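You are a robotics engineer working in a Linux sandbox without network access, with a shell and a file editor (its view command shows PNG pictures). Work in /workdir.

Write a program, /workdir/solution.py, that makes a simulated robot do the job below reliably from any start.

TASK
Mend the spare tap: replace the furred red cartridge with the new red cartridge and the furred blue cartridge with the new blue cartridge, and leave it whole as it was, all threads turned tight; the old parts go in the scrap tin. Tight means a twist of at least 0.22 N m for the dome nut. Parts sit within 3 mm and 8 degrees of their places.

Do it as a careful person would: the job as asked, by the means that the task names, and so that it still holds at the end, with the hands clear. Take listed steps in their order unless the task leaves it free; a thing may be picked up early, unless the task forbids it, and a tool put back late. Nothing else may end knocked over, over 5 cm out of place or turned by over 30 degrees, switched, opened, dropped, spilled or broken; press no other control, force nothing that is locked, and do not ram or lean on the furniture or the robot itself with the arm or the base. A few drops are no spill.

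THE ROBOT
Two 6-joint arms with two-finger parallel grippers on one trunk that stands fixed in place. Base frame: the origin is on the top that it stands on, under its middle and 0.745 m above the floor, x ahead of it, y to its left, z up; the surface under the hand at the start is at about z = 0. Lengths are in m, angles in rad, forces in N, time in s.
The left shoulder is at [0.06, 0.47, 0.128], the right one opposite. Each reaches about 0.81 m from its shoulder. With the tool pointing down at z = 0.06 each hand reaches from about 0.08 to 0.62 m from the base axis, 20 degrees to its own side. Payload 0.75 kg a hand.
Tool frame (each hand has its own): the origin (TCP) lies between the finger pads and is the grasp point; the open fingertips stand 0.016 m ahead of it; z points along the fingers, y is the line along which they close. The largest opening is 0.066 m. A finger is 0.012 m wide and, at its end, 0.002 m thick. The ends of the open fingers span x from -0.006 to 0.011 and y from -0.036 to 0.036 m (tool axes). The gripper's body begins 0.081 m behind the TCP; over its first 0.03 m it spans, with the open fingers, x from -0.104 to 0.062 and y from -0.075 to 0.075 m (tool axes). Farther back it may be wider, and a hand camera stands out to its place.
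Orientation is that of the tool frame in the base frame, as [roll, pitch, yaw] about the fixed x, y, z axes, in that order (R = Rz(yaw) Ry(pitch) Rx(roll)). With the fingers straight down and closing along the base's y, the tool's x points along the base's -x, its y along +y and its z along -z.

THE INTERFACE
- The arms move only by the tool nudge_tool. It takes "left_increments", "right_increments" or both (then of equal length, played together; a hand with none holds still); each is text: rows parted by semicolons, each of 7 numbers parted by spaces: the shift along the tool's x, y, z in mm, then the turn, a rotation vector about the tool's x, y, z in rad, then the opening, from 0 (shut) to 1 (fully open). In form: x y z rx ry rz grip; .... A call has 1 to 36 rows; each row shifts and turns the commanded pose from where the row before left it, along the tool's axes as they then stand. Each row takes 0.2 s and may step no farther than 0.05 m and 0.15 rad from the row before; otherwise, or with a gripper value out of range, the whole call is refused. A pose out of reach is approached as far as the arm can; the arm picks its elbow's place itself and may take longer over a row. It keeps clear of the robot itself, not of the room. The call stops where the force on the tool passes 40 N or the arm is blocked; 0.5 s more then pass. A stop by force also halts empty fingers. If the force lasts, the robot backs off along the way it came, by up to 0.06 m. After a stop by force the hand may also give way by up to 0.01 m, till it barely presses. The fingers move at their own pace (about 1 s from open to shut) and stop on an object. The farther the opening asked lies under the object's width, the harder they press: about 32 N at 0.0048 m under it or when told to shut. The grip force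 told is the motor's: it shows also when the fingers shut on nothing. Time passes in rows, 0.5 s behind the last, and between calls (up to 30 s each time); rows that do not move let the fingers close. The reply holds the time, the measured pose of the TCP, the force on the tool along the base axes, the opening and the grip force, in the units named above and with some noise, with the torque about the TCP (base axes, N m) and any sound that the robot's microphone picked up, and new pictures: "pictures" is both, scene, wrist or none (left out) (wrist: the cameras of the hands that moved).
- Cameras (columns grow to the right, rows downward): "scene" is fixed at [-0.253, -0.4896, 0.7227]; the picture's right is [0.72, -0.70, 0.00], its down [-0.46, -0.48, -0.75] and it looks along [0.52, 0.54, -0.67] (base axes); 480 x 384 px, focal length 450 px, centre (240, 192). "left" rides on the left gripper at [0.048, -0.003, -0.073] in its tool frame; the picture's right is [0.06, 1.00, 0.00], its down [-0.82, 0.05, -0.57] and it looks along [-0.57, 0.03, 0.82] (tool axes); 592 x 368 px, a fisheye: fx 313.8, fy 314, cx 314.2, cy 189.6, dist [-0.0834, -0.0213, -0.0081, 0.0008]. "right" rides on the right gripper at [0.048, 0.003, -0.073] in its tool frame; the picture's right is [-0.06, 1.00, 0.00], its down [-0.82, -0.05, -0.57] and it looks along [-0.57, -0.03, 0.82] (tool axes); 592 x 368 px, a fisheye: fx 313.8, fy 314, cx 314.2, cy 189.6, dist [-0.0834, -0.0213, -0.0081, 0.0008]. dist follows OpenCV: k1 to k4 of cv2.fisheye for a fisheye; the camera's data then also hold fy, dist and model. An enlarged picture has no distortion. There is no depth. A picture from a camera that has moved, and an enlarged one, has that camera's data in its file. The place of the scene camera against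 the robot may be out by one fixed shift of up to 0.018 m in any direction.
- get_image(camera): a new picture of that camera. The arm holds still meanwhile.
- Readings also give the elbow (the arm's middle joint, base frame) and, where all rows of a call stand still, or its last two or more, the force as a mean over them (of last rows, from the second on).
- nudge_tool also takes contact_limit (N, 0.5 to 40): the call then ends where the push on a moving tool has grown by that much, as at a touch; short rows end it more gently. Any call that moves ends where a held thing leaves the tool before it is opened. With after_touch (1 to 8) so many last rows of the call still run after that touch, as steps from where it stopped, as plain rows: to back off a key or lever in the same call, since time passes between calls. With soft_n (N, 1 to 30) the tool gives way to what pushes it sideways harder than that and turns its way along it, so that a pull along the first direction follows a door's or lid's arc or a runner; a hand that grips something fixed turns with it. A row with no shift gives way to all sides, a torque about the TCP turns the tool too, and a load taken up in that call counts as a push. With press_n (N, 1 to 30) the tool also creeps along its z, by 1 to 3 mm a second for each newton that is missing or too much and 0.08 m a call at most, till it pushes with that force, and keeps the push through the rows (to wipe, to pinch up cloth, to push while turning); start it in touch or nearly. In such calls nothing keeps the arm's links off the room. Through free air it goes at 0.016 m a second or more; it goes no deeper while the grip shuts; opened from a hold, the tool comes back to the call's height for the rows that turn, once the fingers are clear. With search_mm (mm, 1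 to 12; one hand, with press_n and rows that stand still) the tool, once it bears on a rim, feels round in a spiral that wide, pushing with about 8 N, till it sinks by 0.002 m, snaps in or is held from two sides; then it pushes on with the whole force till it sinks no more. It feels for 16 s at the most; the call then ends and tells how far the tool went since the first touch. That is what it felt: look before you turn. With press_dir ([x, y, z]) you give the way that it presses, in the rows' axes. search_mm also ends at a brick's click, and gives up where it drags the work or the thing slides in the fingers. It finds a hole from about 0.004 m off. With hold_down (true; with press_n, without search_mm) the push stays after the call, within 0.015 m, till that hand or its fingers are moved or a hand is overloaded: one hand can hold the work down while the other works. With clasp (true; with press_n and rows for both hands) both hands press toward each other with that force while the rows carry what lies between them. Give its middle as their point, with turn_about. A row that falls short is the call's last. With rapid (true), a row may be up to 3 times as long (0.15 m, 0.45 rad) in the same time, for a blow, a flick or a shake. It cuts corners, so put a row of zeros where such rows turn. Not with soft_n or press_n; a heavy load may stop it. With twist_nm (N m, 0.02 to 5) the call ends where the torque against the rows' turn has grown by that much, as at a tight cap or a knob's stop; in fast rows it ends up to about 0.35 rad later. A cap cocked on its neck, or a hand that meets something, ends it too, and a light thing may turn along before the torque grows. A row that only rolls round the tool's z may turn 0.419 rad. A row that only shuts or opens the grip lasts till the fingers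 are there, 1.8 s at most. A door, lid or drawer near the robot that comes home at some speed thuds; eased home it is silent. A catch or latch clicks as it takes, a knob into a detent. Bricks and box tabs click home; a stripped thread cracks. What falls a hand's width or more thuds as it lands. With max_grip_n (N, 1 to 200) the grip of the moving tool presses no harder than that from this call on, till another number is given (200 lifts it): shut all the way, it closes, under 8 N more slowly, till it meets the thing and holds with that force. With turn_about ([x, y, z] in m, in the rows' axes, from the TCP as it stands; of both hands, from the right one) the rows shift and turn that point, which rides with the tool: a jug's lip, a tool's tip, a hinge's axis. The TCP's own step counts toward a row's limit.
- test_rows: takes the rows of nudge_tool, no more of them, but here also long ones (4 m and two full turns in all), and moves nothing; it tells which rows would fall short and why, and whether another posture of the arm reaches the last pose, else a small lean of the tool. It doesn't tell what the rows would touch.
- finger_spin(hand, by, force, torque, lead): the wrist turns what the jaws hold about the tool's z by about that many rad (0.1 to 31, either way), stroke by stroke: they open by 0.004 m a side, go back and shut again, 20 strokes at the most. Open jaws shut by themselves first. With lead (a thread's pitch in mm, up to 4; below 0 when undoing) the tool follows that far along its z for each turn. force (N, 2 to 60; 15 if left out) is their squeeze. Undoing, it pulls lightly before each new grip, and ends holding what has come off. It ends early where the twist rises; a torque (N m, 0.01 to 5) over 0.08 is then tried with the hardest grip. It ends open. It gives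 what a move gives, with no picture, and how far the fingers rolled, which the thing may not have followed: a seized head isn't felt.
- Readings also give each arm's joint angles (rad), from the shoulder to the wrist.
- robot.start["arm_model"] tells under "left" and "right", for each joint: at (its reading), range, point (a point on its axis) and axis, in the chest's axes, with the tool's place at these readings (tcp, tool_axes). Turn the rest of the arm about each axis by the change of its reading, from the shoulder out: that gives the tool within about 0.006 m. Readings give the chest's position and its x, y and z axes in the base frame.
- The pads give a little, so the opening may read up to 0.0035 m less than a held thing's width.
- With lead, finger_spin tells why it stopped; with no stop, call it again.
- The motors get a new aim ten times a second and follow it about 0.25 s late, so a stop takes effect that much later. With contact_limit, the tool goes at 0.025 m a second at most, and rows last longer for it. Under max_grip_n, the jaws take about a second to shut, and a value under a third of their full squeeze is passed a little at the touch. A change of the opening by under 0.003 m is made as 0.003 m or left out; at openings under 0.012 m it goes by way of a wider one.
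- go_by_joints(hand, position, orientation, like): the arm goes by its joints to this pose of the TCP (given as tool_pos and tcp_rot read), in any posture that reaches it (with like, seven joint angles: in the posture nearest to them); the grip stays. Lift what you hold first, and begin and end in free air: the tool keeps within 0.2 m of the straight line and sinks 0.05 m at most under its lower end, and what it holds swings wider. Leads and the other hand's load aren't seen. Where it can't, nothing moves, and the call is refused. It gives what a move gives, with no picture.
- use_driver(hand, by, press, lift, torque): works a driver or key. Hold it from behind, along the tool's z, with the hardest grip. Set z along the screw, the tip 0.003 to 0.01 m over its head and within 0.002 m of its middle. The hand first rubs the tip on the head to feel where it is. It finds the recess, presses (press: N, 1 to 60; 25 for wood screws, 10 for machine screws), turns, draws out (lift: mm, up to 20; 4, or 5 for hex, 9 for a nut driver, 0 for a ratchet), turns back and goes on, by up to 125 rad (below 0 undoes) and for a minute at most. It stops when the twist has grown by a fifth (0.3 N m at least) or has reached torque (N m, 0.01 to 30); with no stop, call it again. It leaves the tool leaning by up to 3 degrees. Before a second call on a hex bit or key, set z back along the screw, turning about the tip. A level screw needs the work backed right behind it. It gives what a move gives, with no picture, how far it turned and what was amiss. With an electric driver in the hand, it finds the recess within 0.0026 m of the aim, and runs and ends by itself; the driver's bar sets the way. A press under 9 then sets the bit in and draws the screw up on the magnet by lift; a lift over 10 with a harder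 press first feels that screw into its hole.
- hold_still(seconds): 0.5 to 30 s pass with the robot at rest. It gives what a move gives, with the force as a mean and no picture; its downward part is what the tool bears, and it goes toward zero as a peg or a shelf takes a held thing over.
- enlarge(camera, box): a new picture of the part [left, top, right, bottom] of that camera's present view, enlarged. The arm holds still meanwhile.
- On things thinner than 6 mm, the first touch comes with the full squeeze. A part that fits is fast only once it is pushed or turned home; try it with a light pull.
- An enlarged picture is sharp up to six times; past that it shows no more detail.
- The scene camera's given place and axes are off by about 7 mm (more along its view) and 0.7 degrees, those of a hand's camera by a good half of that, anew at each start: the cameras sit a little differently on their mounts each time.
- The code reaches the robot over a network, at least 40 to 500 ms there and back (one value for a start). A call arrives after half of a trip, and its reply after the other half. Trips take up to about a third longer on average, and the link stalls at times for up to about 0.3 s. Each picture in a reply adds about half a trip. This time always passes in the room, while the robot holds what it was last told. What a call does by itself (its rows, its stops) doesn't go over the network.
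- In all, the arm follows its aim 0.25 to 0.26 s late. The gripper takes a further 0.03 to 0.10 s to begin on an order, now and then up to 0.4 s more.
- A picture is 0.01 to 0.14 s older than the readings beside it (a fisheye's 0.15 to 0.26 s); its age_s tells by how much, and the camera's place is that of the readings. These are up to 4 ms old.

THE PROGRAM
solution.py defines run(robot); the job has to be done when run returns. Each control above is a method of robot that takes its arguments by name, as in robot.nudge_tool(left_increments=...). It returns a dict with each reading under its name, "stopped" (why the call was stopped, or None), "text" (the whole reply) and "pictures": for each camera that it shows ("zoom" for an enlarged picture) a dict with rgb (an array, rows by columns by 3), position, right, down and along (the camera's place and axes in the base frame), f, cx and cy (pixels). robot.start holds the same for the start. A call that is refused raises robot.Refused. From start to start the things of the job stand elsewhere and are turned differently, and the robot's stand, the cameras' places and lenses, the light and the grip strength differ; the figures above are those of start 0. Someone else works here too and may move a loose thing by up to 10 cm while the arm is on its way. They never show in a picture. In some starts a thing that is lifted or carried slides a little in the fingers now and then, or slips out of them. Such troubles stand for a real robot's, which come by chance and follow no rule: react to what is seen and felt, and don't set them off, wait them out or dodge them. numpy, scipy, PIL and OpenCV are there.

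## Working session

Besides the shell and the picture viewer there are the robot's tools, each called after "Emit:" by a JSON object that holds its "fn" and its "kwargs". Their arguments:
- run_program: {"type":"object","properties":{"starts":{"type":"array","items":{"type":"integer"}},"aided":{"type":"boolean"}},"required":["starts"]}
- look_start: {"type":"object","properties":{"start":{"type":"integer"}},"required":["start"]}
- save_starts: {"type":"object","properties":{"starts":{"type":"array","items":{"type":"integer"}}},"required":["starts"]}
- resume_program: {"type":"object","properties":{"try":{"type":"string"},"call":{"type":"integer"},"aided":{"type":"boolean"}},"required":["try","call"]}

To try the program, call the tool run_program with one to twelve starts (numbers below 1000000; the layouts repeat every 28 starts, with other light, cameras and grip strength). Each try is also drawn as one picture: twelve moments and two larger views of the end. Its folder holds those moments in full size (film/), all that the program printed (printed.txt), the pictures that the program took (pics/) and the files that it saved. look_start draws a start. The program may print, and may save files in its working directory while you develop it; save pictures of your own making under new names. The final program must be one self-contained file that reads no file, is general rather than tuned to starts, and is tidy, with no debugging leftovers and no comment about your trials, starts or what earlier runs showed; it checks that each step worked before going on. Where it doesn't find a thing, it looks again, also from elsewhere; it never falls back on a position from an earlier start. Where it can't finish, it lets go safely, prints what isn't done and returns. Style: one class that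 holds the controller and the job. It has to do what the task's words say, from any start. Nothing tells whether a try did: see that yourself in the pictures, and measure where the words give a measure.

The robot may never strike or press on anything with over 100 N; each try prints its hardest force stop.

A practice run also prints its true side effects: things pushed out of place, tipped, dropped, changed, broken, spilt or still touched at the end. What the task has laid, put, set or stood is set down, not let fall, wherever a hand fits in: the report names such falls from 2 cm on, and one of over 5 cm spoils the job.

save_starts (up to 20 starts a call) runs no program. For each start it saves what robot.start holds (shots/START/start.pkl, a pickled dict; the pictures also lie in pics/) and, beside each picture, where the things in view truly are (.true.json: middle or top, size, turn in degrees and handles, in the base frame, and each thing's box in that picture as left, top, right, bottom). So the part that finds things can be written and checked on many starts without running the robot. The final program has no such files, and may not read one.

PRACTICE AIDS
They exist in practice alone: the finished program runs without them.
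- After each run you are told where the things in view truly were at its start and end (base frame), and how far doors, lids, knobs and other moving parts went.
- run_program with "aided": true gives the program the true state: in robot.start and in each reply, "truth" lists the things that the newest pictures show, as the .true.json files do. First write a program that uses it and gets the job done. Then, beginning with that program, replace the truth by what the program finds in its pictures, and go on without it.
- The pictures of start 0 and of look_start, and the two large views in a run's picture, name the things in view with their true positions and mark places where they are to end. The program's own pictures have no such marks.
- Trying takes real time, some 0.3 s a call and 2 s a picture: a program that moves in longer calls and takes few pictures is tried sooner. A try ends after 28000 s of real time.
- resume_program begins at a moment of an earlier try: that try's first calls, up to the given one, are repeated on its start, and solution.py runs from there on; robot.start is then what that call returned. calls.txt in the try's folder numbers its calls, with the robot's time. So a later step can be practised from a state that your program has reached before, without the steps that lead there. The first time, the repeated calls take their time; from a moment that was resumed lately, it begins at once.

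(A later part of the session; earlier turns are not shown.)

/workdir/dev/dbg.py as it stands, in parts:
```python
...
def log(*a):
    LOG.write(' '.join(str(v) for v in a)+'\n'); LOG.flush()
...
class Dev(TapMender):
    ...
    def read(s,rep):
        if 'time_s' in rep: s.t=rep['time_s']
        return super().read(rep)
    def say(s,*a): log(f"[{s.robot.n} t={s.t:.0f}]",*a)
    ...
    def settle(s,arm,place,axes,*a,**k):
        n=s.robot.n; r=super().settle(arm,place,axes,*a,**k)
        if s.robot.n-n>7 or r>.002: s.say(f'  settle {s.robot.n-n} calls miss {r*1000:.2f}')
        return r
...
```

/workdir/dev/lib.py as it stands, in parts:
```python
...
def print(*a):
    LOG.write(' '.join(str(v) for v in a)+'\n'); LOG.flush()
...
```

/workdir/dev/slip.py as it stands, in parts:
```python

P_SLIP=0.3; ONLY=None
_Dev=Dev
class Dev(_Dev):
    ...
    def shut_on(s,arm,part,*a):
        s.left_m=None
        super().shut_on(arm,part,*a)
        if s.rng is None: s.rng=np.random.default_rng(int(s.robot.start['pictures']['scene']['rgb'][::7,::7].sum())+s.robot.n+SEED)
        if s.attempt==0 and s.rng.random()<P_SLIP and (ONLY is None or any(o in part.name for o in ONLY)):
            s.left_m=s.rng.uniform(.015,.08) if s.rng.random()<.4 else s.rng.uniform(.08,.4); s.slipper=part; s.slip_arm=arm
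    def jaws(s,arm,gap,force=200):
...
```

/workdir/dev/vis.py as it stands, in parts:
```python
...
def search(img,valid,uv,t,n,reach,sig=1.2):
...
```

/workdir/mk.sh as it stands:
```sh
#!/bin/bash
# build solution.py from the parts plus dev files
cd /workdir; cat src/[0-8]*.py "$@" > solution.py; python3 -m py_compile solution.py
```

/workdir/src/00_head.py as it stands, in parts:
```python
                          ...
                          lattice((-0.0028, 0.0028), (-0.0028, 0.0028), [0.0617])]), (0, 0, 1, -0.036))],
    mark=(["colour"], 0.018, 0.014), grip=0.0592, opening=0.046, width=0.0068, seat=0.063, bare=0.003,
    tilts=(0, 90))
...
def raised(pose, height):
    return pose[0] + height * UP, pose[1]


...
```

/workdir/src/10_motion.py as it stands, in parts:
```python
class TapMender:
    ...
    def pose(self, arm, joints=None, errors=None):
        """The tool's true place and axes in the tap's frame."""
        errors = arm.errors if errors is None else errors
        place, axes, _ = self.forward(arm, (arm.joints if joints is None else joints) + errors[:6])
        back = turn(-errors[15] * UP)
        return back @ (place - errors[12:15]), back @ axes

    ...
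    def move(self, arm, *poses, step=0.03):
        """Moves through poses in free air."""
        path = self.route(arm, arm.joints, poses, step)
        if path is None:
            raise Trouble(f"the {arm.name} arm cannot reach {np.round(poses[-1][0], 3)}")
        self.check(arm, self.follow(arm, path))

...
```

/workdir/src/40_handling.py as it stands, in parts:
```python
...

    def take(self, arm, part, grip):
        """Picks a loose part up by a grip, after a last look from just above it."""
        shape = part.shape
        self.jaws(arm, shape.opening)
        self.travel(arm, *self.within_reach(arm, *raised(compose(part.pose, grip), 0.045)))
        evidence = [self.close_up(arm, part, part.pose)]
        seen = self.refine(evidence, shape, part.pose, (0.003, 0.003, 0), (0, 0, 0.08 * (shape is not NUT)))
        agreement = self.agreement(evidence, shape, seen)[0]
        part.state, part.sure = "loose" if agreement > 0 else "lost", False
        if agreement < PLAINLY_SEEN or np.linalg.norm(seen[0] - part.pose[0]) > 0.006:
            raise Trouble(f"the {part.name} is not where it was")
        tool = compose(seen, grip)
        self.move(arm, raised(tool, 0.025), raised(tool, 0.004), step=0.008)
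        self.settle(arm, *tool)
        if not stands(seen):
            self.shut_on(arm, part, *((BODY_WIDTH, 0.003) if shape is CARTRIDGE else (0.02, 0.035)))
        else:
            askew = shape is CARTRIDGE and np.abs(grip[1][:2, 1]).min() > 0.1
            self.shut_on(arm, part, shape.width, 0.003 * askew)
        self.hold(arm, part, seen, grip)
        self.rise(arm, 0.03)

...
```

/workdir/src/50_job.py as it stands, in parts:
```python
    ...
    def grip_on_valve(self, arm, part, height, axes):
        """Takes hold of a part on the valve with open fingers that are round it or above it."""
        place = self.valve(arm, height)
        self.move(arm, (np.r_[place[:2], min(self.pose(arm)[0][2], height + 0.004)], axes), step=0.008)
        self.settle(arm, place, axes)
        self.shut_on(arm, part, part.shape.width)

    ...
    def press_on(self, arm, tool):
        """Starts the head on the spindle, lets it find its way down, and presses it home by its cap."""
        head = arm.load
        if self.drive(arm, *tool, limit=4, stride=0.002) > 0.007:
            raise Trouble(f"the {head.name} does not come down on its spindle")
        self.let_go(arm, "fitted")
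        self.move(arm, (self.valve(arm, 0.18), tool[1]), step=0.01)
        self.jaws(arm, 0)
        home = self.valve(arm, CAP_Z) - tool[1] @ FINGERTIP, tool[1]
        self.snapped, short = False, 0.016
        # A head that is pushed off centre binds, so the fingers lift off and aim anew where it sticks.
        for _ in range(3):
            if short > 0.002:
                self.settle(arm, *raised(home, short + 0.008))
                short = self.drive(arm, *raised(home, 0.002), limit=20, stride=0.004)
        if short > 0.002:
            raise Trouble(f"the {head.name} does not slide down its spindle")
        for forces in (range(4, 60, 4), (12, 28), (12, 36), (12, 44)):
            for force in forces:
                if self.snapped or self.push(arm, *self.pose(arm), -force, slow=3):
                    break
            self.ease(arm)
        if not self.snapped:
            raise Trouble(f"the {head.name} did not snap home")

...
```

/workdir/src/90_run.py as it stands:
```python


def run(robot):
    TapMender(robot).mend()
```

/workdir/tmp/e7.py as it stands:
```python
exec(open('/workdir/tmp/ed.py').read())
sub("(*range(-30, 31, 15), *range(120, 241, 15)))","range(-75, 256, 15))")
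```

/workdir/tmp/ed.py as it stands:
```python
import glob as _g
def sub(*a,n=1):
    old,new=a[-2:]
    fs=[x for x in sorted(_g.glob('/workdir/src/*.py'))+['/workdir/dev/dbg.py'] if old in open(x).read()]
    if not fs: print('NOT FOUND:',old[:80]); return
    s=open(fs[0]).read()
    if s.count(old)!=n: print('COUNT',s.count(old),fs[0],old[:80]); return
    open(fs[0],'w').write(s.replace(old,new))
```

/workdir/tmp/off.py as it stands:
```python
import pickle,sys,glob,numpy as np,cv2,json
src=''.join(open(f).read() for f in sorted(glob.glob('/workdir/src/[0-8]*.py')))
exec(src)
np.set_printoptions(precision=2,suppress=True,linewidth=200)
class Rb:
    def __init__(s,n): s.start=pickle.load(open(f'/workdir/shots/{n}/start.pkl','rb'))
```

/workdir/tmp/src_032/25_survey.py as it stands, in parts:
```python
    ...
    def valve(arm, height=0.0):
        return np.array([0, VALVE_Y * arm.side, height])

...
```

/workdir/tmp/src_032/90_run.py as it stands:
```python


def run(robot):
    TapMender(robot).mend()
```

Emit:
{"fn": "resume_program", "kwargs": {"try": "037_start102", "call": 138, "aided": true}}

```text
start 102: the program ran to its end; ended at 1290 s after 440 calls; force stops 1, the hardest at 40 N; side effects: none; picture: runs/041_start102/film.png
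truly, at the start (base frame, m): new red cartridge middle [0.238, -0.239, 0.04], turned 108.0 degrees; new blue cartridge middle [0.397, -0.197, 0.04], turned -36.0 degrees; dome nut middle [0.31, 0.09, 0.086], turned -90.0 degrees; hot tap head middle [0.31, 0.09, 0.123], turned -90.0 degrees; dome nut middle [0.31, -0.09, 0.086], turned -90.0 degrees; cold tap head middle [0.31, -0.09, 0.123], turned -90.0 degrees; scrap top [0.31, 0.228, 0.013], turned -90.0 degrees; spare tap middle [0.269, 0.0, 0.079], turned -90.0 degrees; scrap tin middle [0.31, 0.228, 0.021], turned -90.0 degrees; green work board middle [0.28, 0.0, 0.005], turned -90.0 degrees; spare tap leaflet middle [0.575, -0.037, 0.133], turned -88.0 degrees
truly, at the end (base frame, m): new red cartridge middle [0.17, -0.088, 0.04], turned 132.0 degrees; new blue cartridge middle [0.397, -0.197, 0.04], turned -36.0 degrees; dome nut middle [0.31, 0.09, 0.086], turned -90.0 degrees; hot tap head middle [0.278, 0.307, 0.025], turned -145.0 degrees; dome nut middle [0.31, -0.09, 0.086], turned -90.0 degrees; cold tap head middle [0.31, -0.09, 0.123], turned -90.0 degrees; furred red cartridge middle [0.308, 0.09, 0.094], turned -90.0 degrees; scrap top [0.31, 0.228, 0.013], turned -90.0 degrees; scrap tin middle [0.31, 0.228, 0.021], turned -90.0 degrees; spare tap middle [0.268, 0.0, 0.079], turned -90.0 degrees; green work board middle [0.28, 0.0, 0.005], turned -90.0 degrees; spare tap leaflet middle [0.575, -0.037, 0.133], turned -88.0 degrees
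  recovered in 75
  recovered in 113
  recovered in 78
trouble at 562 again the hot tap head is not where it was
trouble at 574 again the hot tap head cannot be picked up where it is
  GAVE UP the hot tap head cannot be picked up where it is
```

```bash
cd /workdir && grep "SLIP\| T \|TROUBLE\|seen .*hot\|take \|put_down\|shut\|short\|stopped" runs/041_start102/log.txt | sed -n '/SLIP/,$p' | sed 's/hot tap head//; s/ t=[0-9]*//; s/  */ /g' | uniq | cut -c1-150
```

```text
[155] SLIP
 T [-110. 237. 27.] yaw 142.0 tilt 60
[203] seen insp 3 mid [-109.1 239.9 27.1] [-96.1 237.4 18.1] yaw=-130.7 z=[-46.4 9.1 32.4] agree [0.5, 0.34]
 T [-110. 237. 27.] yaw 142.0 tilt 60
[203] take left [-120.4 242.1 32.2] yaw=-11.3 z=[ 36.6 -7.2 -43.5]
[207] seen take 4 mid [-107.4 240.8 27.1] [-94.4 238.3 18.1] yaw=-130.5 z=[-46.4 9. 32.4] agree [0.64]
 T [-110. 237. 27.] yaw 142.0 tilt 60
 | call 210 stopped in row 1 (left hand): the force on the tool passed its limit a None
[210] shut l p=[-118.3 242. 32.9] e=[ -1.3 41. 167.7] F=[-1.3 -1. -0.5] Mz=0.02 gap=29.0 gf=32.8
[211] put_down left [-140. 247.5 9. ] yaw=3.8 z=[ 0. -0. 57.3]
[221] short 19.9 l p=[-138.5 245.6 37.4] e=[ -0.3 -15.7 -41.4] F=[-1.1 -0.6 18.1] Mz=0.08 gap=28.8 gf=33.0
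[230] seen insp 6 mid [-140.2 245.2 27.1] [-140.2 245.2 11.1] yaw=3.4 z=[ 0. 0. 57.3] agree [0.7, 0.73]
 T [-142. 244. 25.] yaw -87.0 tilt 0
[230] take left [-140.2 245.2 30.6] yaw=-176.6 z=[ 0. 0. -57.3]
[234] seen take 7 mid [-141.1 245.5 27.1] [-141.1 245.5 11.1] yaw=3.6 z=[ 0. 0. 57.3] agree [0.68]
 T [-142. 244. 25.] yaw -87.0 tilt 0
[242] shut l p=[-141.7 245.4 31.6] e=[-0.2 -0.3 3.4] F=[ 3.2 -8.9 0. ] Mz=0.01 gap=54.4 gf=33.2
[248] SLIP
 T [-95. 371. 18.] yaw 105.0 tilt 60
[295] seen insp 9 mid [-95.5 370.3 18. ] [-86.7 360.3 9.2] yaw=-168.0 z=[-31.4 36. 31.6] agree [0.4, 0.53]
 T [-95. 371. 18.] yaw 105.0 tilt 60
[295] take left [-95.7 370.5 26.8] yaw=131.0 z=[ -2.1 2.8 -57.2]
[299] seen take 10 mid [-96. 371. 18.] [-87.2 361. 9.2] yaw=-167.8 z=[-31.5 35.9 31.6] agree [0.57]
 T [-95. 371. 18.] yaw 105.0 tilt 60
[305] shut l p=[-96.6 371.4 26. ] e=[ -0. 3.9 -48.2] F=[-5.3 3.3 0.9] Mz=-0.03 gap=42.3 gf=33.4
[306] put_down left [-125.8 250.3 20.5] yaw=-102.0 z=[-51. -10. 24.2]
[320] short 10.7 l p=[-139.7 246.7 25.7] e=[-0.4 -5.1 10.8] F=[-1.2 2.4 15.2] Mz=0.02 gap=40.6 gf=27.7
[330] seen insp 12 mid [-138.8 247.5 27.5] [-125.8 250.7 18.8] yaw=-106.8 z=[-46.5 -11.7 31.3] agree [0.69, 0.41]
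 T [-140. 245. 27.] yaw 164.0 tilt 60
[330] take left [-150.1 244.7 32.3] yaw=10.7 z=[ 36.9 10. -42.6]
[334] seen take 13 mid [-136.6 248. 27.5] [-123.6 251.1 18.8] yaw=-107.6 z=[-46.7 -11.1 31.3] agree [0.57]
 T [-140. 245. 27.] yaw 164.0 tilt 60
[341] shut l p=[-147.3 245.3 32.5] e=[ -2.6 42. -169.9] F=[1.5 8. 4.9] Mz=-0.05 gap=29.3 gf=33.5
[342] put_down left [-140. 247.5 9. ] yaw=86.5 z=[ 0. 0. 57.3]
[352] short 21.1 l p=[-138.5 247.4 38.1] e=[ -0.7 -14.8 41.6] F=[-2.4 6.2 13.7] Mz=-0.01 gap=29.0 gf=32.7
[361] seen insp 15 mid [-141.3 244.6 27. ] [-141.3 244.6 11. ] yaw=-93.8 z=[ 0. 0. 57.3] agree [0.66, 0.74]
 T [-142. 244. 25.] yaw -5.0 tilt 0
[361] take left [-141.3 244.6 30.5] yaw=176.2 z=[ -0. -0. -57.3]
[365] seen take 16 mid [-141.6 245.6 27. ] [-141.6 245.6 11. ] yaw=-93.9 z=[ 0. 0. 57.3] agree [0.67]
 T [-142. 244. 25.] yaw -5.0 tilt 0
[368] shut l p=[-141.6 243.9 30.5] e=[ 0.2 0.4 -3.8] F=[-3.4 8.2 0.7] Mz=0.06 gap=54.1 gf=32.8
[375] SLIP
 T [-106. 170. 29.] yaw -175.0 tilt 53
[422] seen insp 18 mid [-105.3 169.8 27.7] [-114.9 177.2 17.3] yaw=29.3 z=[ 34.5 -26.6 37.2] agree [0.58, 0.71]
 T [-106. 170. 29.] yaw -175.0 tilt 53
[422] take left [-104.1 167.2 38.2] yaw=-26.8 z=[-11.8 16.6 -53.6]
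[426] seen take 19 mid [-104.6 170.1 27.7] [-114.2 177.5 17.3] yaw=29.3 z=[ 34.5 -26.6 37.2] agree [0.79]
 T [-106. 170. 29.] yaw -175.0 tilt 53
[431] shut l p=[-103.8 167.8 38.6] e=[ -9.4 -18.8 153.2] F=[ 6.8 -11.4 0.3] Mz=-0.06 gap=42.8 gf=32.8
[432] put_down left [-140. 225. 9.] yaw=79.2 z=[ 0. 0. 57.3]
[444] short 16.3 l p=[-146.4 218.2 29.8] e=[ 0.5 29.6 -145.7] F=[-2.4 6.4 7.1] Mz=-0.13 gap=41.8 gf=29.5
[453] seen insp 21 mid [-145. 225. 27.5] [-145. 225. 11.5] yaw=-1.0 z=[ 0. 0. 57.3] agree [0.62, 0.74]
 T [-147. 223. 25.] yaw -91.0 tilt 0
[453] take left [-145. 225. 31.] yaw=179.0 z=[ 0. -0. -57.3]
[457] seen take 22 mid [-145.5 225.5 27.5] [-145.5 225.5 11.5] yaw=-0.1 z=[ 0. 0. 57.3] agree [0.65]
 T [-147. 223. 25.] yaw -91.0 tilt 0
[462] shut l p=[-145.7 225.8 30.4] e=[ 0. -0.2 -0.7] F=[1.5 0.8 1.3] Mz=0.02 gap=54.1 gf=32.6
[468] SLIP
 T [-32. 307. 25.] yaw 125.0 tilt 134
[516] seen insp 24 mid [-33.9 295.4 25.8] [-40.7 283.1 33.4] yaw=166.0 z=[ 24.4 44.1 -27.3] agree [-0.09, 0.09]
 T [-32. 307. 25.] yaw 125.0 tilt 134
[524] seen insp 26 mid [-141.1 -68.8 36.3] [-134.9 -54.1 36.8] yaw=-23.0 z=[-22.3 -52.8 -1.7] agree [-0.38, -0.38]
 T [-32. 307. 25.] yaw 125.0 tilt 134
[558] seen insp 28 mid [-32.2 304.6 23.6] [-32.5 316.2 34.6] yaw=144.6 z=[ 0.8 -41.6 -39.4] agree [0.49, 0.59]
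 T [-32. 307. 25.] yaw 125.0 tilt 134
[558] take left [-32.5 306.6 35.4] yaw=90.0 z=[ 1.6 13.3 -55.7]
[562] seen take 29 mid [-32.8 305.9 23.6] [-33.2 317.6 34.6] yaw=145.1 z=[ 1.2 -41.6 -39.4] agree [0.23]
 T [-32. 307. 25.] yaw 125.0 tilt 134
[562] TROUBLE the is not where it was
[574] seen insp 31 mid [-33.5 292.8 24.7] [-43. 281.2 30.2] yaw=155.9 z=[ 33.9 41.8 -19.7] agree [0.12, 0.33]
 T [-32. 307. 25.] yaw 125.0 tilt 134
[574] TROUBLE the cannot be picked up where it is
```

```bash
cd /workdir && sed -i 's/^P_SLIP=0.3/P_SLIP=0.5/; s/s.rng.uniform(.015,.08) if s.rng.random()<.4/s.rng.uniform(.012,.06) if s.rng.random()<1/' dev/slip.py && ./mk.sh dev/dbg.py dev/slip.py && python3 -c "import solution"
```

```text
(no output)
```

Emit:
{"fn": "run_program", "kwargs": {"starts": [110,102,107,103], "aided": true}}

```text
start 110: the program ran to its end; ended at 2354 s after 1312 calls; force stops 2, the hardest at 40 N; side effects: none; picture: runs/042_start110/film.png
truly, at the start (base frame, m): new red cartridge middle [0.273, -0.236, 0.04], turned -157.0 degrees; new blue cartridge middle [0.459, 0.039, 0.04], turned 13.0 degrees; dome nut middle [0.36, 0.04, 0.086], turned -90.0 degrees; hot tap head middle [0.36, 0.04, 0.123], turned -90.0 degrees; dome nut middle [0.36, -0.14, 0.086], turned -90.0 degrees; cold tap head middle [0.36, -0.14, 0.123], turned -90.0 degrees; scrap top [0.36, 0.178, 0.013], turned -90.0 degrees; spare tap middle [0.319, -0.05, 0.079], turned -90.0 degrees; green work board middle [0.33, -0.05, 0.005], turned -90.0 degrees; scrap tin middle [0.36, 0.178, 0.021], turned -90.0 degrees; spare tap leaflet middle [0.644, -0.149, 0.133], turned -92.0 degrees
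truly, at the end (base frame, m): dome nut middle [0.36, 0.041, 0.086], turned -18.0 degrees; hot tap head middle [0.36, 0.041, 0.123], turned -90.0 degrees; dome nut middle [0.36, -0.139, 0.086], turned -28.0 degrees; cold tap head middle [0.36, -0.139, 0.123], turned -90.0 degrees; furred red cartridge middle [0.361, 0.188, 0.044], turned 0.0 degrees; furred blue cartridge middle [0.325, 0.191, 0.044], turned 0.0 degrees; scrap top [0.36, 0.178, 0.013], turned -90.0 degrees; scrap tin middle [0.36, 0.178, 0.021], turned -90.0 degrees; spare tap middle [0.318, -0.049, 0.079], turned -90.0 degrees; green work board middle [0.33, -0.05, 0.005], turned -90.0 degrees; spare tap leaflet middle [0.644, -0.149, 0.133], turned -92.0 degrees
slip 91 new red cartridge [ -83. -190.   99.]
trouble at 91 4 fetching the new red cartridge the right arm stopped: the held thing left the tool
slip 195 hot tap head [-19. 115. 186.]
trouble at 195 5 taking off the hot tap head the left arm stopped: the held thing left the tool
slip 359 furred red cartridge [ -2.  87. 148.]
trouble at 361 7 taking out the furred red cartridge the fingers slid off the furred red cartridge
slip 574 hot tap head [-142.  268.   59.]
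trouble at 574 11 fitting the hot tap head the left arm stopped: the held thing left the tool
slip 710 new blue cartridge [100.  88. 157.]
trouble at 710 12 fetching the new blue cartridge the left arm stopped: the held thing left the tool
slip 894 cold dome nut [  0. -89. 135.]
trouble at 895 14 taking off the cold dome nut the cold dome nut does not come off
trouble at 1232 19 scrapping the furred blue cartridge the fingers read 11.9 mm on the furred blue cartridge

start 102: the program ran to its end; ended at 1791 s after 854 calls; force stops 1, the hardest at 40 N; side effects: none; picture: runs/042_start102/film.png
truly, at the start (base frame, m): new red cartridge middle [0.238, -0.239, 0.04], turned 108.0 degrees; new blue cartridge middle [0.397, -0.197, 0.04], turned -36.0 degrees; dome nut middle [0.31, 0.09, 0.086], turned -90.0 degrees; hot tap head middle [0.31, 0.09, 0.123], turned -90.0 degrees; dome nut middle [0.31, -0.09, 0.086], turned -90.0 degrees; cold tap head middle [0.31, -0.09, 0.123], turned -90.0 degrees; scrap top [0.31, 0.228, 0.013], turned -90.0 degrees; spare tap middle [0.269, 0.0, 0.079], turned -90.0 degrees; scrap tin middle [0.31, 0.228, 0.021], turned -90.0 degrees; green work board middle [0.28, 0.0, 0.005], turned -90.0 degrees; spare tap leaflet middle [0.575, -0.037, 0.133], turned -88.0 degrees
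truly, at the end (base frame, m): new red cartridge middle [0.308, 0.088, 0.094], turned -92.0 degrees; new blue cartridge middle [0.397, -0.198, 0.04], turned -36.0 degrees; dome nut middle [0.311, 0.088, 0.086], turned -74.0 degrees; hot tap head middle [0.311, 0.088, 0.123], turned -92.0 degrees; dome nut middle [0.31, -0.092, 0.086], turned -90.0 degrees; cold tap head middle [0.447, -0.205, 0.02], turned 75.0 degrees; furred red cartridge middle [0.305, 0.246, 0.044], turned -90.0 degrees; furred blue cartridge middle [0.308, -0.092, 0.094], turned -90.0 degrees; scrap top [0.311, 0.227, 0.013], turned -90.0 degrees; scrap tin middle [0.311, 0.227, 0.021], turned -90.0 degrees; spare tap middle [0.269, -0.002, 0.079], turned -90.0 degrees; green work board middle [0.28, -0.001, 0.005], turned -90.0 degrees
slip 90 new red cartridge [ -72. -241.  100.]
trouble at 90 4 fetching the new red cartridge the right arm stopped: the held thing left the tool
slip 189 hot tap head [ 10. 100. 161.]
trouble at 190 5 taking off the hot tap head the fingers slid off the hot tap head
slip 282 hot dome nut [ 0. 90. 95.]
slip 356 furred red cartridge [  1.  89. 201.]
trouble at 356 8 scrapping the furred red cartridge the left arm stopped: the held thing left the tool
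slip 455 new red cartridge [-140.  -90.  145.]
trouble at 455 9 fitting the new red cartridge the left arm stopped: the held thing left the tool
slip 643 hot tap head [-140.  226.   60.]
trouble at 643 11 fitting the hot tap head the left arm stopped: the held thing left the tool
slip 788 cold tap head [  4. -86. 168.]
trouble at 789 13 taking off the cold tap head the fingers slid off the cold tap head
trouble at 836 13 taking off the cold tap head the cold tap head cannot be picked up where it is
trouble at 840 13 taking off the cold tap head the cold tap head cannot be picked up where it is
trouble at 843 13 taking off the cold tap head the cold tap head cannot be picked up where it is
trouble at 846 13 taking off the cold tap head the cold tap head cannot be picked up where it is
Stopped because the cold tap head cannot be picked up where it is. Not done: taking off the cold tap head, taking off the cold dome nut, taking out the furred blue cartridge, fitting the new blue cartridge, fitting the cold dome nut, fitting the cold tap head, scrapping the furred blue cartridge.

start 107: the program ran to its end; ended at 2710 s after 1468 calls; force stops 1, the hardest at 40 N; side effects: none; picture: runs/042_start107/film.png
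truly, at the start (base frame, m): new red cartridge middle [0.233, -0.246, 0.04], turned 20.0 degrees; new blue cartridge middle [0.469, -0.157, 0.02], turned 91.0 degrees; dome nut middle [0.31, 0.09, 0.086], turned -90.0 degrees; hot tap head middle [0.31, 0.09, 0.123], turned -90.0 degrees; dome nut middle [0.31, -0.09, 0.086], turned -90.0 degrees; cold tap head middle [0.31, -0.09, 0.123], turned -90.0 degrees; scrap top [0.31, 0.228, 0.013], turned -90.0 degrees; spare tap middle [0.269, 0.0, 0.079], turned -90.0 degrees; scrap tin middle [0.31, 0.228, 0.021], turned -90.0 degrees; green work board middle [0.28, 0.0, 0.005], turned -90.0 degrees; spare tap leaflet middle [0.581, -0.017, 0.133], turned -89.0 degrees
truly, at the end (base frame, m): dome nut middle [0.31, 0.09, 0.086], turned 56.0 degrees; hot tap head middle [0.31, 0.09, 0.123], turned -90.0 degrees; dome nut middle [0.31, -0.09, 0.086], turned -43.0 degrees; cold tap head middle [0.31, -0.09, 0.123], turned -90.0 degrees; furred red cartridge middle [0.311, 0.246, 0.044], turned 0.0 degrees; furred blue cartridge middle [0.345, 0.211, 0.044], turned 45.0 degrees; scrap top [0.31, 0.228, 0.013], turned -90.0 degrees; scrap tin middle [0.31, 0.228, 0.021], turned -90.0 degrees; spare tap middle [0.269, 0.0, 0.079], turned -90.0 degrees; green work board middle [0.28, 0.0, 0.005], turned -90.0 degrees
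slip 288 new red cartridge [-139.  -85.  148.]
trouble at 288 9 fitting the new red cartridge the left arm stopped: the held thing left the tool
trouble at 343 9 fitting the new red cartridge the fingers read 11.7 mm on the new red cartridge
slip 575 new blue cartridge [ 158. -157.   56.]
trouble at 575 12 fetching the new blue cartridge the right arm stopped: the held thing left the tool
slip 714 cold tap head [ -2. -90. 190.]
trouble at 714 13 taking off the cold tap head the right arm stopped: the held thing left the tool
slip 872 cold dome nut [  2. -89. 109.]
trouble at 873 14 taking off the cold dome nut the cold dome nut does not come off
slip 965 furred blue cartridge [ -1. -94. 203.]
trouble at 965 15 taking out the furred blue cartridge the right arm stopped: the held thing left the tool
slip 1068 cold dome nut [  -3. -342.   52.]
trouble at 1068 17 fitting the cold dome nut the right arm stopped: the held thing left the tool
slip 1240 cold tap head [-109. -223.   53.]
trouble at 1240 18 fitting the cold tap head the right arm stopped: the held thing left the tool
trouble at 1267 18 fitting the cold tap head the fingers read 28.5 mm on the cold tap head
trouble at 1283 18 fitting the cold tap head the cold tap head is not where it was

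start 103: the program ran to its end; ended at 2403 s after 1223 calls; force stops 4, the hardest at 46 N; side effects: none; picture: runs/042_start103/film.png
truly, at the start (base frame, m): new red cartridge middle [0.285, -0.229, 0.04], turned -49.0 degrees; new blue cartridge middle [0.51, -0.134, 0.014], turned -87.0 degrees; dome nut middle [0.36, 0.04, 0.086], turned -90.0 degrees; hot tap head middle [0.36, 0.04, 0.123], turned -90.0 degrees; dome nut middle [0.36, -0.14, 0.086], turned -90.0 degrees; cold tap head middle [0.36, -0.14, 0.123], turned -90.0 degrees; scrap top [0.36, 0.178, 0.013], turned -90.0 degrees; spare tap middle [0.319, -0.05, 0.079], turned -90.0 degrees; green work board middle [0.33, -0.05, 0.005], turned -90.0 degrees; scrap tin middle [0.36, 0.178, 0.021], turned -90.0 degrees; spare tap leaflet middle [0.634, -0.003, 0.133], turned -89.0 degrees
truly, at the end (base frame, m): new red cartridge middle [0.359, 0.042, 0.094], turned -88.0 degrees; dome nut middle [0.361, 0.041, 0.086], turned 107.0 degrees; hot tap head middle [0.361, 0.041, 0.123], turned -89.0 degrees; dome nut middle [0.362, -0.139, 0.086], turned 39.0 degrees; cold tap head middle [0.362, -0.139, 0.123], turned -91.0 degrees; furred red cartridge middle [0.398, 0.193, 0.044], turned 0.0 degrees; furred blue cartridge middle [0.327, 0.196, 0.044], turned -179.0 degrees; scrap top [0.362, 0.178, 0.013], turned -90.0 degrees; scrap tin middle [0.362, 0.178, 0.021], turned -90.0 degrees; spare tap middle [0.32, -0.049, 0.079], turned -90.0 degrees; green work board middle [0.331, -0.05, 0.005], turned -90.0 degrees; spare tap leaflet middle [0.634, -0.003, 0.133], turned -89.0 degrees
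slip 97 new red cartridge [ -78. -179.  155.]
trouble at 97 4 fetching the new red cartridge the right arm stopped: the held thing left the tool
slip 265 hot dome nut [  0.  90. 126.]
trouble at 266 6 taking off the hot dome nut the hot dome nut does not come off
slip 605 new blue cartridge [152. -77.  43.]
trouble at 605 12 fetching the new blue cartridge the right arm stopped: the held thing left the tool
slip 943 cold dome nut [  83. -339.   41.]
trouble at 943 17 fitting the cold dome nut the right arm stopped: the held thing left the tool
slip 1094 cold tap head [ -76. -244.   53.]
trouble at 1094 18 fitting the cold tap head the right arm stopped: the held thing left the tool
```

```bash
cd /workdir && f(){ grep -B$3 -A$4 "^\[$2 .*TROUBLE" runs/042_start$1/log.txt | grep -v "drive\|dome nut \[" | sed 's/ t=[0-9]*//; s/  */ /g' | cut -c1-200; echo; }; f 110 1232 14 10; f 107 343 8 8; f 107 1267 12 8; grep "stopped" runs/042_start1{03,10}/log.txt | grep -v torque | cut -c1-120; grep "seen insp" -A1 runs/042_start102/log.txt | tail -2
```

```text
[1211] short 0.2 r p=[ -1. -85.8 156.7] e=[-0.2 -0.1 90.1] F=[2.4 3.1 9.9] Mz=-0.01 gap=0.0 gf=23.4
[1212] press -4 r p=[ -0.9 -86. 156.6] e=[-0.3 -0.1 90.1] F=[10.2 11.7 18.8] Mz=-0.01 gap=0.0 gf=23.3
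[1213] press -8 r p=[ -1.1 -86. 156.6] e=[-0.3 -0.2 90.1] F=[ 7.6 8.2 19.2] Mz=-0.02 gap=0.0 gf=23.0
[1214] press -12 r p=[ -1.1 -86.1 156.5] e=[-0.3 -0.2 90.1] F=[ 9.2 10.6 24.8] Mz=-0.04 gap=0.0 gf=23.5
[1215] press -16 r p=[ -1.2 -86.2 156.3] e=[-0.5 -0.4 90.1] F=[ 9. 11.6 29. ] Mz=-0.01 gap=0.0 gf=23.5
 | call 1216 heard: snap stopped in row 4 (right hand): the force on the tool passed its limit 'snap'
[1216] press -20 r p=[ -0.7 -86.6 155.7] e=[-0.8 -0.5 90.1] F=[-1.7 -2.2 -0.2] Mz=0.01 gap=0.0 gf=0.0
[1221] ===== 19 scrapping the furred blue cartridge cpu 80
[1221] take right furred blue cartridge [ 84.7 -246.1 68.2] yaw=-89.9 z=[ 0. 0. -57.3]
[1225] moved by [-1.6 0.2 0. ]
[1225] seen take 34 furred blue cartridge mid [ 85.1 -245.8 39.9] [ 83.1 -245.8 9. ] yaw=0.2 z=[-0. -0. 57.3] agree [0.55]
 T furred blue cartridge [ 86. -246. 40.] yaw 0.0 tilt 0
[1232] shut r p=[ 82.1 -246.2 64.4] e=[ 0.6 0. 90.7] F=[5.8 1.4 6.4] Mz=0.01 gap=11.9 gf=29.5
[1232] TROUBLE the fingers read 11.9 mm on the furred blue cartridge
[1232] recover
[1243] seen insp 36 furred blue cartridge mid [ 84.1 -246. 40.4] [ 82.2 -245.7 9.6] yaw=-8.3 z=[ 0. 0. 57.3] agree [0.43, 0.37]
 T furred blue cartridge [ 85. -246. 40.] yaw -8.0 tilt 0
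[1243] take right furred blue cartridge [ 82.2 -245.7 68.8] yaw=171.7 z=[ 0. -0. -57.3]
[1247] moved by [0.3 0.4 0. ]
[1247] seen take 37 furred blue cartridge mid [ 84.5 -245.6 40.4] [ 82.5 -245.3 9.6] yaw=-9.4 z=[ 0. 0. 57.3] agree [0.53]
 T furred blue cartridge [ 85. -246. 40.] yaw -8.0 tilt 0
[1251] shut r p=[ 81.1 -244.8 66.6] e=[-0.3 0.6 -9.9] F=[14.5 7. -0.9] Mz=0.03 gap=6.8 gf=29.8
[1252] put_down right furred blue cartridge [-140.3 110.5 9. ] yaw=81.7 z=[ 0. 0. 57.3]
[1255] in hand [-2. -0. 57.] yaw=180.0 z=[ -0. 0. -57.3] -> [-1.4 0.1 57.2] yaw=179.8 z=[ 0. -0.1 -57.3]

[327] candidates new red cartridge ['[-143.1 -83.3 8. ] yaw=46.7 z=[ 0. 0. 57.3]']
[334] seen insp 10 new red cartridge mid [-140.2 -83.9 39.8] [-141.4 -85.4 9. ] yaw=50.7 z=[ 0. 0. 57.3] agree [0.71, 0.72]
 T new red cartridge [-141. -82. 40.] yaw 49.0 tilt 0
[334] take left new red cartridge [-141.4 -85.4 68.2] yaw=50.7 z=[ -0. -0. -57.3]
[339] moved by [-1.8 0.1 0. ]
[339] seen take 11 new red cartridge mid [-141.9 -83.8 39.8] [-143.2 -85.3 9. ] yaw=49.6 z=[ 0. 0. 57.3] agree [0.74]
 T new red cartridge [-141. -82. 40.] yaw 49.0 tilt 0
[343] shut l p=[-143.5 -85.4 65.9] e=[ -0.4 0.3 -130.3] F=[-2.4 11.5 0.4] Mz=0.02 gap=11.7 gf=32.4
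[343] TROUBLE the fingers read 11.7 mm on the new red cartridge
[343] recover
[355] seen insp 13 new red cartridge mid [-139.5 -83.9 39.8] [-141. -85.2 9. ] yaw=40.0 z=[ 0. 0. 57.3] agree [0.76, 0.75]
 T new red cartridge [-141. -82. 40.] yaw 39.0 tilt 0
[355] take left new red cartridge [-141. -85.2 68.2] yaw=-140.0 z=[ 0. 0. -57.3]
[360] moved by [-1.6 1.4 0. ]
[360] seen take 14 new red cartridge mid [-141. -82.5 39.8] [-142.6 -83.8 9. ] yaw=37.5 z=[ 0. 0. 57.3] agree [0.81]
 T new red cartridge [-141. -82. 40.] yaw 39.0 tilt 0
[365] shut l p=[-142.9 -84.6 69.2] e=[-0.3 0.1 37.6] F=[ 5.8 -28.7 2.7] Mz=-0.03 gap=6.6 gf=33.2

[1240] TROUBLE the right arm stopped: the held thing left the tool
[1240] recover
[1243] put_down right cold tap head [-117.5 -247.5 9. ] yaw=-31.4 z=[-0. -0. 57.3]
[1256] short 16.4 r p=[-115.4 -242.8 25.1] e=[ 0.9 -0.1 -31.8] F=[ -8.9 -17.7 23.6] Mz=0.03 gap=52.6 gf=29.7
[1258] put [-114.9 -242.7 9. ] yaw=-31.8 z=[-0. -0. 57.3]
[1258] take right cold tap head [-114.9 -242.7 28.5] yaw=148.2 z=[ 0. 0. -57.3]
[1262] moved by [-1.4 -0.2 0. ]
[1262] seen take 45 cold tap head mid [-116.3 -242.9 25. ] [-116.3 -242.9 9. ] yaw=-32.2 z=[-0. -0. 57.3] agree [0.7]
 T cold tap head [-115. -242. 25.] yaw -32.0 tilt 0
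 | call 1267 stopped in row 1 (right hand): the held thing left the tool; the comma None
[1267] shut r p=[-116.8 -241.9 27.1] e=[ -0.2 0.1 -32.2] F=[-0.8 -0.4 0.4] Mz=0.0 gap=28.5 gf=32.9
[1267] TROUBLE the fingers read 28.5 mm on the cold tap head
[1267] recover
[1278] seen insp 47 cold tap head mid [-121.2 -248.3 32.4] [-132.3 -236.8 33.4] yaw=47.1 z=[ 39.6 -41.2 -3.7] agree [-0.35, 0.06]
 T cold tap head [-112. -261. 27.] yaw -4.0 tilt 60
[1278] take right cold tap head [-116.4 -253.9 39. ] yaw=-42.0 z=[-27.9 32.9 -37.7]
[1283] moved by [ 1.1 12.9 0. ]
[1283] seen take 48 cold tap head mid [-118.8 -234. 32.4] [-131.1 -223.9 33.4] yaw=53.8 z=[ 44.2 -36.3 -3.7] agree [-0.25]
 T cold tap head [-112. -261. 27.] yaw -4.0 tilt 60
[1283] TROUBLE the cold tap head is not where it was

runs/042_start103/log.txt:[97 t=199] TROUBLE the right arm stopped: the held thing left the tool
runs/042_start103/log.txt:        | call 568 stopped in row 3 (left hand): the force on the tool passed its limit a None
runs/042_start103/log.txt:        | call 571 stopped in row 3 (left hand): the force on the tool passed its limit a None
runs/042_start103/log.txt:        | call 574 heard: snap stopped in row 4 (left hand): the force on the tool passed its 
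runs/042_start103/log.txt:[605 t=1206] TROUBLE the right arm stopped: the held thing left the tool
runs/042_start103/log.txt:[943 t=1882] TROUBLE the right arm stopped: the held thing left the tool
runs/042_start103/log.txt:        | call 950 stopped in row 3 (right hand): the force on the tool passed its limit  None
runs/042_start103/log.txt:[1094 t=2179] TROUBLE the right arm stopped: the held thing left the tool
runs/042_start110/log.txt:[91 t=175] TROUBLE the right arm stopped: the held thing left the tool
runs/042_start110/log.txt:[195 t=379] TROUBLE the left arm stopped: the held thing left the tool
runs/042_start110/log.txt:[574 t=1051] TROUBLE the left arm stopped: the held thing left the tool
runs/042_start110/log.txt:        | call 685 heard: snap stopped in row 4 (left hand): the force on the tool passed its 
runs/042_start110/log.txt:[710 t=1286] TROUBLE the left arm stopped: the held thing left the tool
runs/042_start110/log.txt:        | call 1216 heard: snap stopped in row 4 (right hand): the force on the tool passed it
[836 t=1649]   seen insp 27 cold tap head mid [ 136.3 -201.4   19.7] [ 146.7 -195.5    9.1] yaw=-108.7 z=[-37.4 -21.1  38. ] agree [0.56, 0.62]
        T cold tap head [ 137. -205.   20.] yaw -15.0 tilt 54
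```

```bash
cd /workdir && sed -n '/^\[55[0-9] /,/^\[58[0-9] /p' runs/042_start103/log.txt | sed 's/ t=[0-9]*//; s/  */ /g' | cut -c1-220; sed -n '/^\[941 /,/^\[96[0-9] /p' runs/042_start103/log.txt | sed 's/ t=[0-9]*//; s/  */ /g' | cut -c1-220;  cat > tmp/g2.py <<'EOF'
import glob,re,numpy as np,collections
D=collections.defaultdict(list)
for f in sorted(glob.glob('runs/0[34][12]*/log.txt')):
    aim=None
    for l in open(f):
        x=re.search(r'\] take \w+ (.*?) \[(.*?)\]',l)
        if x: aim=(x[1].split()[-1],float(x[2].split()[2]))
        if 'TROUBLE' in l: aim=None
        m=re.search(r'shut\s+(\w) p=\[(.*?)\]',l)
        if m and aim: D[aim[0]+('L' if aim[1]<50 and aim[0][0]=='c' else '')].append(float(m[2].split()[2])-aim[1]); aim=None
for k,v in D.items(): print(k,len(v),np.round(np.percentile(v,[0,5,25,50,75,95,100]),1))
EOF
python3 tmp/g2.py; grep -h -B1 "heard: snap" runs/0[34][12]*/log.txt | grep -o "press -[0-9]*" | sort | uniq -c | tr '\n' ';'
```

```text
[941] SLIP cold dome nut r p=[ 82.9 -338.8 40.8] e=[ 0.3 -0.2 89.8] F=[4.9 1.7 0. ] Mz=0.04 gap=46.6 gf=33.5
 T dome nut [ 0. 91. 86.] yaw 17.0 tilt 0
 T dome nut [ 85. -342. 19.] yaw -162.0 tilt 0
[943] TROUBLE the right arm stopped: the held thing left the tool
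[943] recover
[946] put_down right cold dome nut [ 85. -345. 0.] yaw=-90.7 z=[-0. -0. 57.3]
 | call 950 stopped in row 3 (right hand): the force on the tool passed its limit None
[963] drive [ 86.4 -344.8 31.1] to [ 85. -344.8 -3.4] 0:29.7(1.1,22) 0:29.6(1.1,18) 2:29.6(1.1,22) 4:21.9(3.8,15) 2:20.6(3.9,28) 2:20.2(3.8,29) 4:18.7(3.7,27) 4:18.2(3.7,29)
cartridge 110 [-3.8 -2.5 -1.2 -0.2  0.6  2.6  6.3]
nut 48 [-1.9 -1.8 -1.2 -0.5  0.1  1.3  2.9]
head 63 [-2.6 -1.4 -1.  -0.2  0.6  1.3  4. ]
cartridgeL 31 [-1.8 -1.7 -0.5 -0.2  0.7  2.1  2.5]
     14 press -12;     17 press -16;     14 press -20;      1 press -28;
```

```bash
cd /workdir && grep -B14 -A9 "call 568" runs/042_start103/log.txt | sed 's/ t=[0-9]*//; s/  */ /g' | cut -c1-260; cat > solution.py <<'EOF'
import cv2, numpy as np
def run(robot):
    def snap(n):
        robot.hold_still(seconds=.5)
        p=robot.enlarge(camera='right',box=[150,20,490,360])
        cv2.imwrite(f'z{n}.png',p['pictures']['zoom']['rgb'][:,:,::-1])
        for t in p['truth']:
            if 'cold tap' in t['name']: print(n,t['centre'],t['yaw'],t.get('tilt'))
    snap(0)
    r=robot.nudge_tool(right_increments='0 0 0 0 0 0 0',max_grip_n=200); print(r['stopped'],r['right_finger_gap'])
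    snap(1)
EOF
```

```text
[522] shut l p=[ 42. 345.8 18.7] e=[ -0.3 -0.1 -90.3] F=[-4.1 1.6 3.2] Mz=0.06 gap=53.4 gf=33.6
[526] tap moved [0.6 0.8] -0.13
[528] in hand [-0.2 -0. 18.7] yaw=180.0 z=[ -0. 0. -57.3] -> [ 1.2 -0. 18.1] yaw=-180.0 z=[ -0. -0. -57.3]
[528] seen hand 15 hot tap head mid [ 1.5 87.1 165.5] [ 1.9 87.2 149.6] yaw=-0.1 z=[-1.5 -0.5 57.3] agree [0.38]
 T hot tap head [ 2. 87. 164.] yaw -180.0 tilt 2
[539] settle 10 calls miss 1.91
[544] drive [ 1.8 88.9 145.9] to [ 1.2 90. 140.1] 0:141.7(0.4,1) 0:141.7(0.3,5) 2:140.9(0.7,5) 2:140.1(0.9,4)
[544] short -0.0 l p=[ 0.3 89.9 139.7] e=[0.1 0.5 0. ] F=[ 4.4 -7.2 11.8] Mz=-0.02 gap=53.0 gf=32.1
[563] drive [ 4.5 89.3 178.8] to [ 4.6 90. 156.5] 0:173.3(2.4,6) 0:172.9(0.7,5) 2:167.5(1.8,-3) 0:168.0(1.0,6) 2:167.3(1.3,3) 4:166.2(0.6,11) 6:164.3(0.9,20) 6:164.0(1.9,21) 8:163.7(2.0,16) 11:160.7(1.3,18) 11:156.3(1.3,19)
[563] short -0.2 l p=[ 3.4 90.7 156.5] e=[-0.1 0.2 0.2] F=[ 8.1 -11.3 15.3] Mz=-0.03 gap=0.0 gf=26.0
[564] press -4 l p=[ 3.3 90.8 156.4] e=[-0.3 0.1 0.2] F=[ 10.9 -14.5 19.3] Mz=0.0 gap=0.0 gf=25.7
[565] press -8 l p=[ 3.2 91. 156.3] e=[-0.4 0. 0.2] F=[ 12.3 -16.7 22.4] Mz=-0.04 gap=0.0 gf=25.9
[566] press -12 l p=[ 3.1 91.1 156.1] e=[-0.7 -0.1 0.3] F=[ 13.2 -17.2 26.3] Mz=0.0 gap=0.0 gf=26.0
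[567] press -16 l p=[ 3.1 91.2 156.3] e=[-0.8 -0.2 0.3] F=[ 4.4 -5.7 23. ] Mz=0.03 gap=0.0 gf=25.4
 | call 568 stopped in row 3 (left hand): the force on the tool passed its limit a None
[568] press -20 l p=[ 2.6 91.6 156.8] e=[-0.7 -0.2 0.3] F=[-1.8 0.8 0.5] Mz=0.02 gap=0.0 gf=0.0
[570] press -12 l p=[ 2.5 91.2 156. ] e=[-0.7 -0. 0.3] F=[ 2. -4.3 22.7] Mz=-0.01 gap=0.0 gf=0.0
 | call 571 stopped in row 3 (left hand): the force on the tool passed its limit a None
[571] press -28 l p=[ 2.5 92.2 156. ] e=[-0.5 -0.1 0.3] F=[ 0.9 -0.1 4. ] Mz=0.03 gap=0.0 gf=0.1
[573] press -12 l p=[ 2.5 91.9 155.6] e=[-0.5 -0. 0.3] F=[ 9.6 -12.9 28.8] Mz=0.0 gap=0.0 gf=0.0
 | call 574 heard: snap stopped in row 4 (left hand): the force on the tool passed its limit a 'snap'
[574] press -36 l p=[ 2.3 92.2 155.6] e=[-0.4 -0.2 0.4] F=[-0.2 -0.1 5. ] Mz=0.02 gap=0.0 gf=0.0
[577] ===== 12 fetching the new blue cartridge cpu 44
[585] seen insp 17 new blue cartridge mid [150.6 -82.3 15.6] [119.8 -84. 14.2] yaw=86.9 z=[57.2 2.6 -1.1] agree [0.75, 0.7]
```

Emit:
{"fn": "resume_program", "kwargs": {"try": "042_start107", "call": 1266, "aided": true}}

```text
start 107: the program ran to its end; ended at 2351 s after 5 calls; force stops 1, the hardest at 40 N; side effects: dm cold head is still touched; picture: runs/043_start107/film.png
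truly, at the start (base frame, m): new red cartridge middle [0.233, -0.246, 0.04], turned 20.0 degrees; new blue cartridge middle [0.469, -0.157, 0.02], turned 91.0 degrees; dome nut middle [0.31, 0.09, 0.086], turned -90.0 degrees; hot tap head middle [0.31, 0.09, 0.123], turned -90.0 degrees; dome nut middle [0.31, -0.09, 0.086], turned -90.0 degrees; cold tap head middle [0.31, -0.09, 0.123], turned -90.0 degrees; scrap top [0.31, 0.228, 0.013], turned -90.0 degrees; spare tap middle [0.269, 0.0, 0.079], turned -90.0 degrees; scrap tin middle [0.31, 0.228, 0.021], turned -90.0 degrees; green work board middle [0.28, 0.0, 0.005], turned -90.0 degrees; spare tap leaflet middle [0.581, -0.017, 0.133], turned -89.0 degrees
truly, at the end (base frame, m): new red cartridge middle [0.309, 0.09, 0.094], turned -90.0 degrees; new blue cartridge middle [0.308, -0.09, 0.094], turned -91.0 degrees; dome nut middle [0.31, 0.09, 0.086], turned 56.0 degrees; hot tap head middle [0.31, 0.09, 0.123], turned -90.0 degrees; dome nut middle [0.31, -0.09, 0.086], turned -43.0 degrees; cold tap head middle [0.197, -0.241, 0.041], turned -178.0 degrees; furred red cartridge middle [0.31, 0.247, 0.044], turned 0.0 degrees; furred blue cartridge middle [0.168, -0.091, 0.04], turned 1.0 degrees; scrap top [0.31, 0.228, 0.013], turned -90.0 degrees; green work board middle [0.28, 0.0, 0.005], turned -90.0 degrees; scrap tin middle [0.31, 0.228, 0.021], turned -90.0 degrees; spare tap middle [0.269, 0.0, 0.079], turned -90.0 degrees; spare tap leaflet middle [0.582, -0.017, 0.133], turned -89.0 degrees
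0 [0.196, -0.24, 0.028] 59.0 46
stopped in row 1 (right hand): the held thing left the tool; the commanded pose is now the measured one 0.0281
1 [0.197, -0.241, 0.041] -178.0 94
```

```bash
cd /workdir && cat > tmp/e8.py <<'EOF'
exec(open('/workdir/tmp/ed.py').read())
sub('''        self.move(arm, raised(tool, 0.025), raised(tool, 0.004), step=0.008)
        self.settle(arm, *tool)
''','''        self.descend(arm, tool)
''')
sub('''    def take(self, arm, part, grip):
''','''    def descend(self, arm, tool):
        """Brings the open fingers down round a part, keeping them on line on the way."""
        for height in (0.028, 0.016):
            if self.pose(arm)[0][2] > tool[0][2] + height + 0.005:
                self.move(arm, raised(tool, height), step=0.008)
                self.settle(arm, *raised(tool, height), within=0.002)
        self.move(arm, raised(tool, min(self.pose(arm)[0][2] - tool[0][2], 0.004)), step=0.008)
        self.settle(arm, *tool)

    def take(self, arm, part, grip):
''')
sub('''        place = self.valve(arm, height)
        self.move(arm, (np.r_[place[:2], min(self.pose(arm)[0][2], height + 0.004)], axes), step=0.008)
        self.settle(arm, place, axes)
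''','''        self.descend(arm, (self.valve(arm, height), axes))
''')
sub("grip=0.0592","grip=0.0602")
sub("(12, 28), (12, 36), (12, 44))","(12, 28), (12, 36), (12, 44), (12, 54))")
sub('''        n=s.robot.n; r=super().settle(arm,place,axes,*a,**k)
''','''        d=(s.pose(arm)[0]-place)*1000
        if np.hypot(*d[:2])>3.5: s.say('  OFF',np.round(d,1),'at',np.round(place*1000),k)
        n=s.robot.n; r=super().settle(arm,place,axes,*a,**k)
''')
EOF
python3 tmp/e8.py; ./mk.sh dev/dbg.py; (python3 tmp/dry.py "range(0,28,2)" 1 0 > tmp/d0.txt 2>&1 &  python3 tmp/dry.py "range(1,28,2)" 1 0 > tmp/d1.txt 2>&1; wait); cat tmp/d0.txt tmp/d1.txt | grep -v "ok.*\[\]$" | cut -c1-250; cat tmp/d0.txt tmp/d1.txt | wc -l
```

```text
28
```

```bash
cd /workdir && sed -i '/^from scipy.optimize import least_squares$/d' src/00_head.py && ./mk.sh src/90_run.py && awk 'length>120{print FILENAME": "FNR}' solution.py; grep -n "least_squares\|open(\|truth\|pickle" solution.py; python3 -m pyflakes solution.py 2>&1 | head; python3 - <<'EOF'
import ast,re
s=open('/workdir/solution.py').read(); t=ast.parse(s)
names=[n.name for n in ast.walk(t) if isinstance(n,ast.FunctionDef)]+[x.id for n in t.body if isinstance(n,ast.Assign) for x in ast.walk(n.targets[0]) if isinstance(x,ast.Name)]+[a.asname or a.name for n in t.body if isinstance(n,(ast.Import,ast.ImportFrom)) for a in n.names]
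print([n for n in names if len(re.findall(r'\b'+n+r'\b',s))<2], s.count('\n'))
print([s[:m.start()].count('\n') for m in re.finditer(r'\n\n\n +\S|\S\n    # ----| +\n',s)])
EOF
```

```text
python3.13: No module named pyflakes
['run', '__init__'] 1646
[536]
```

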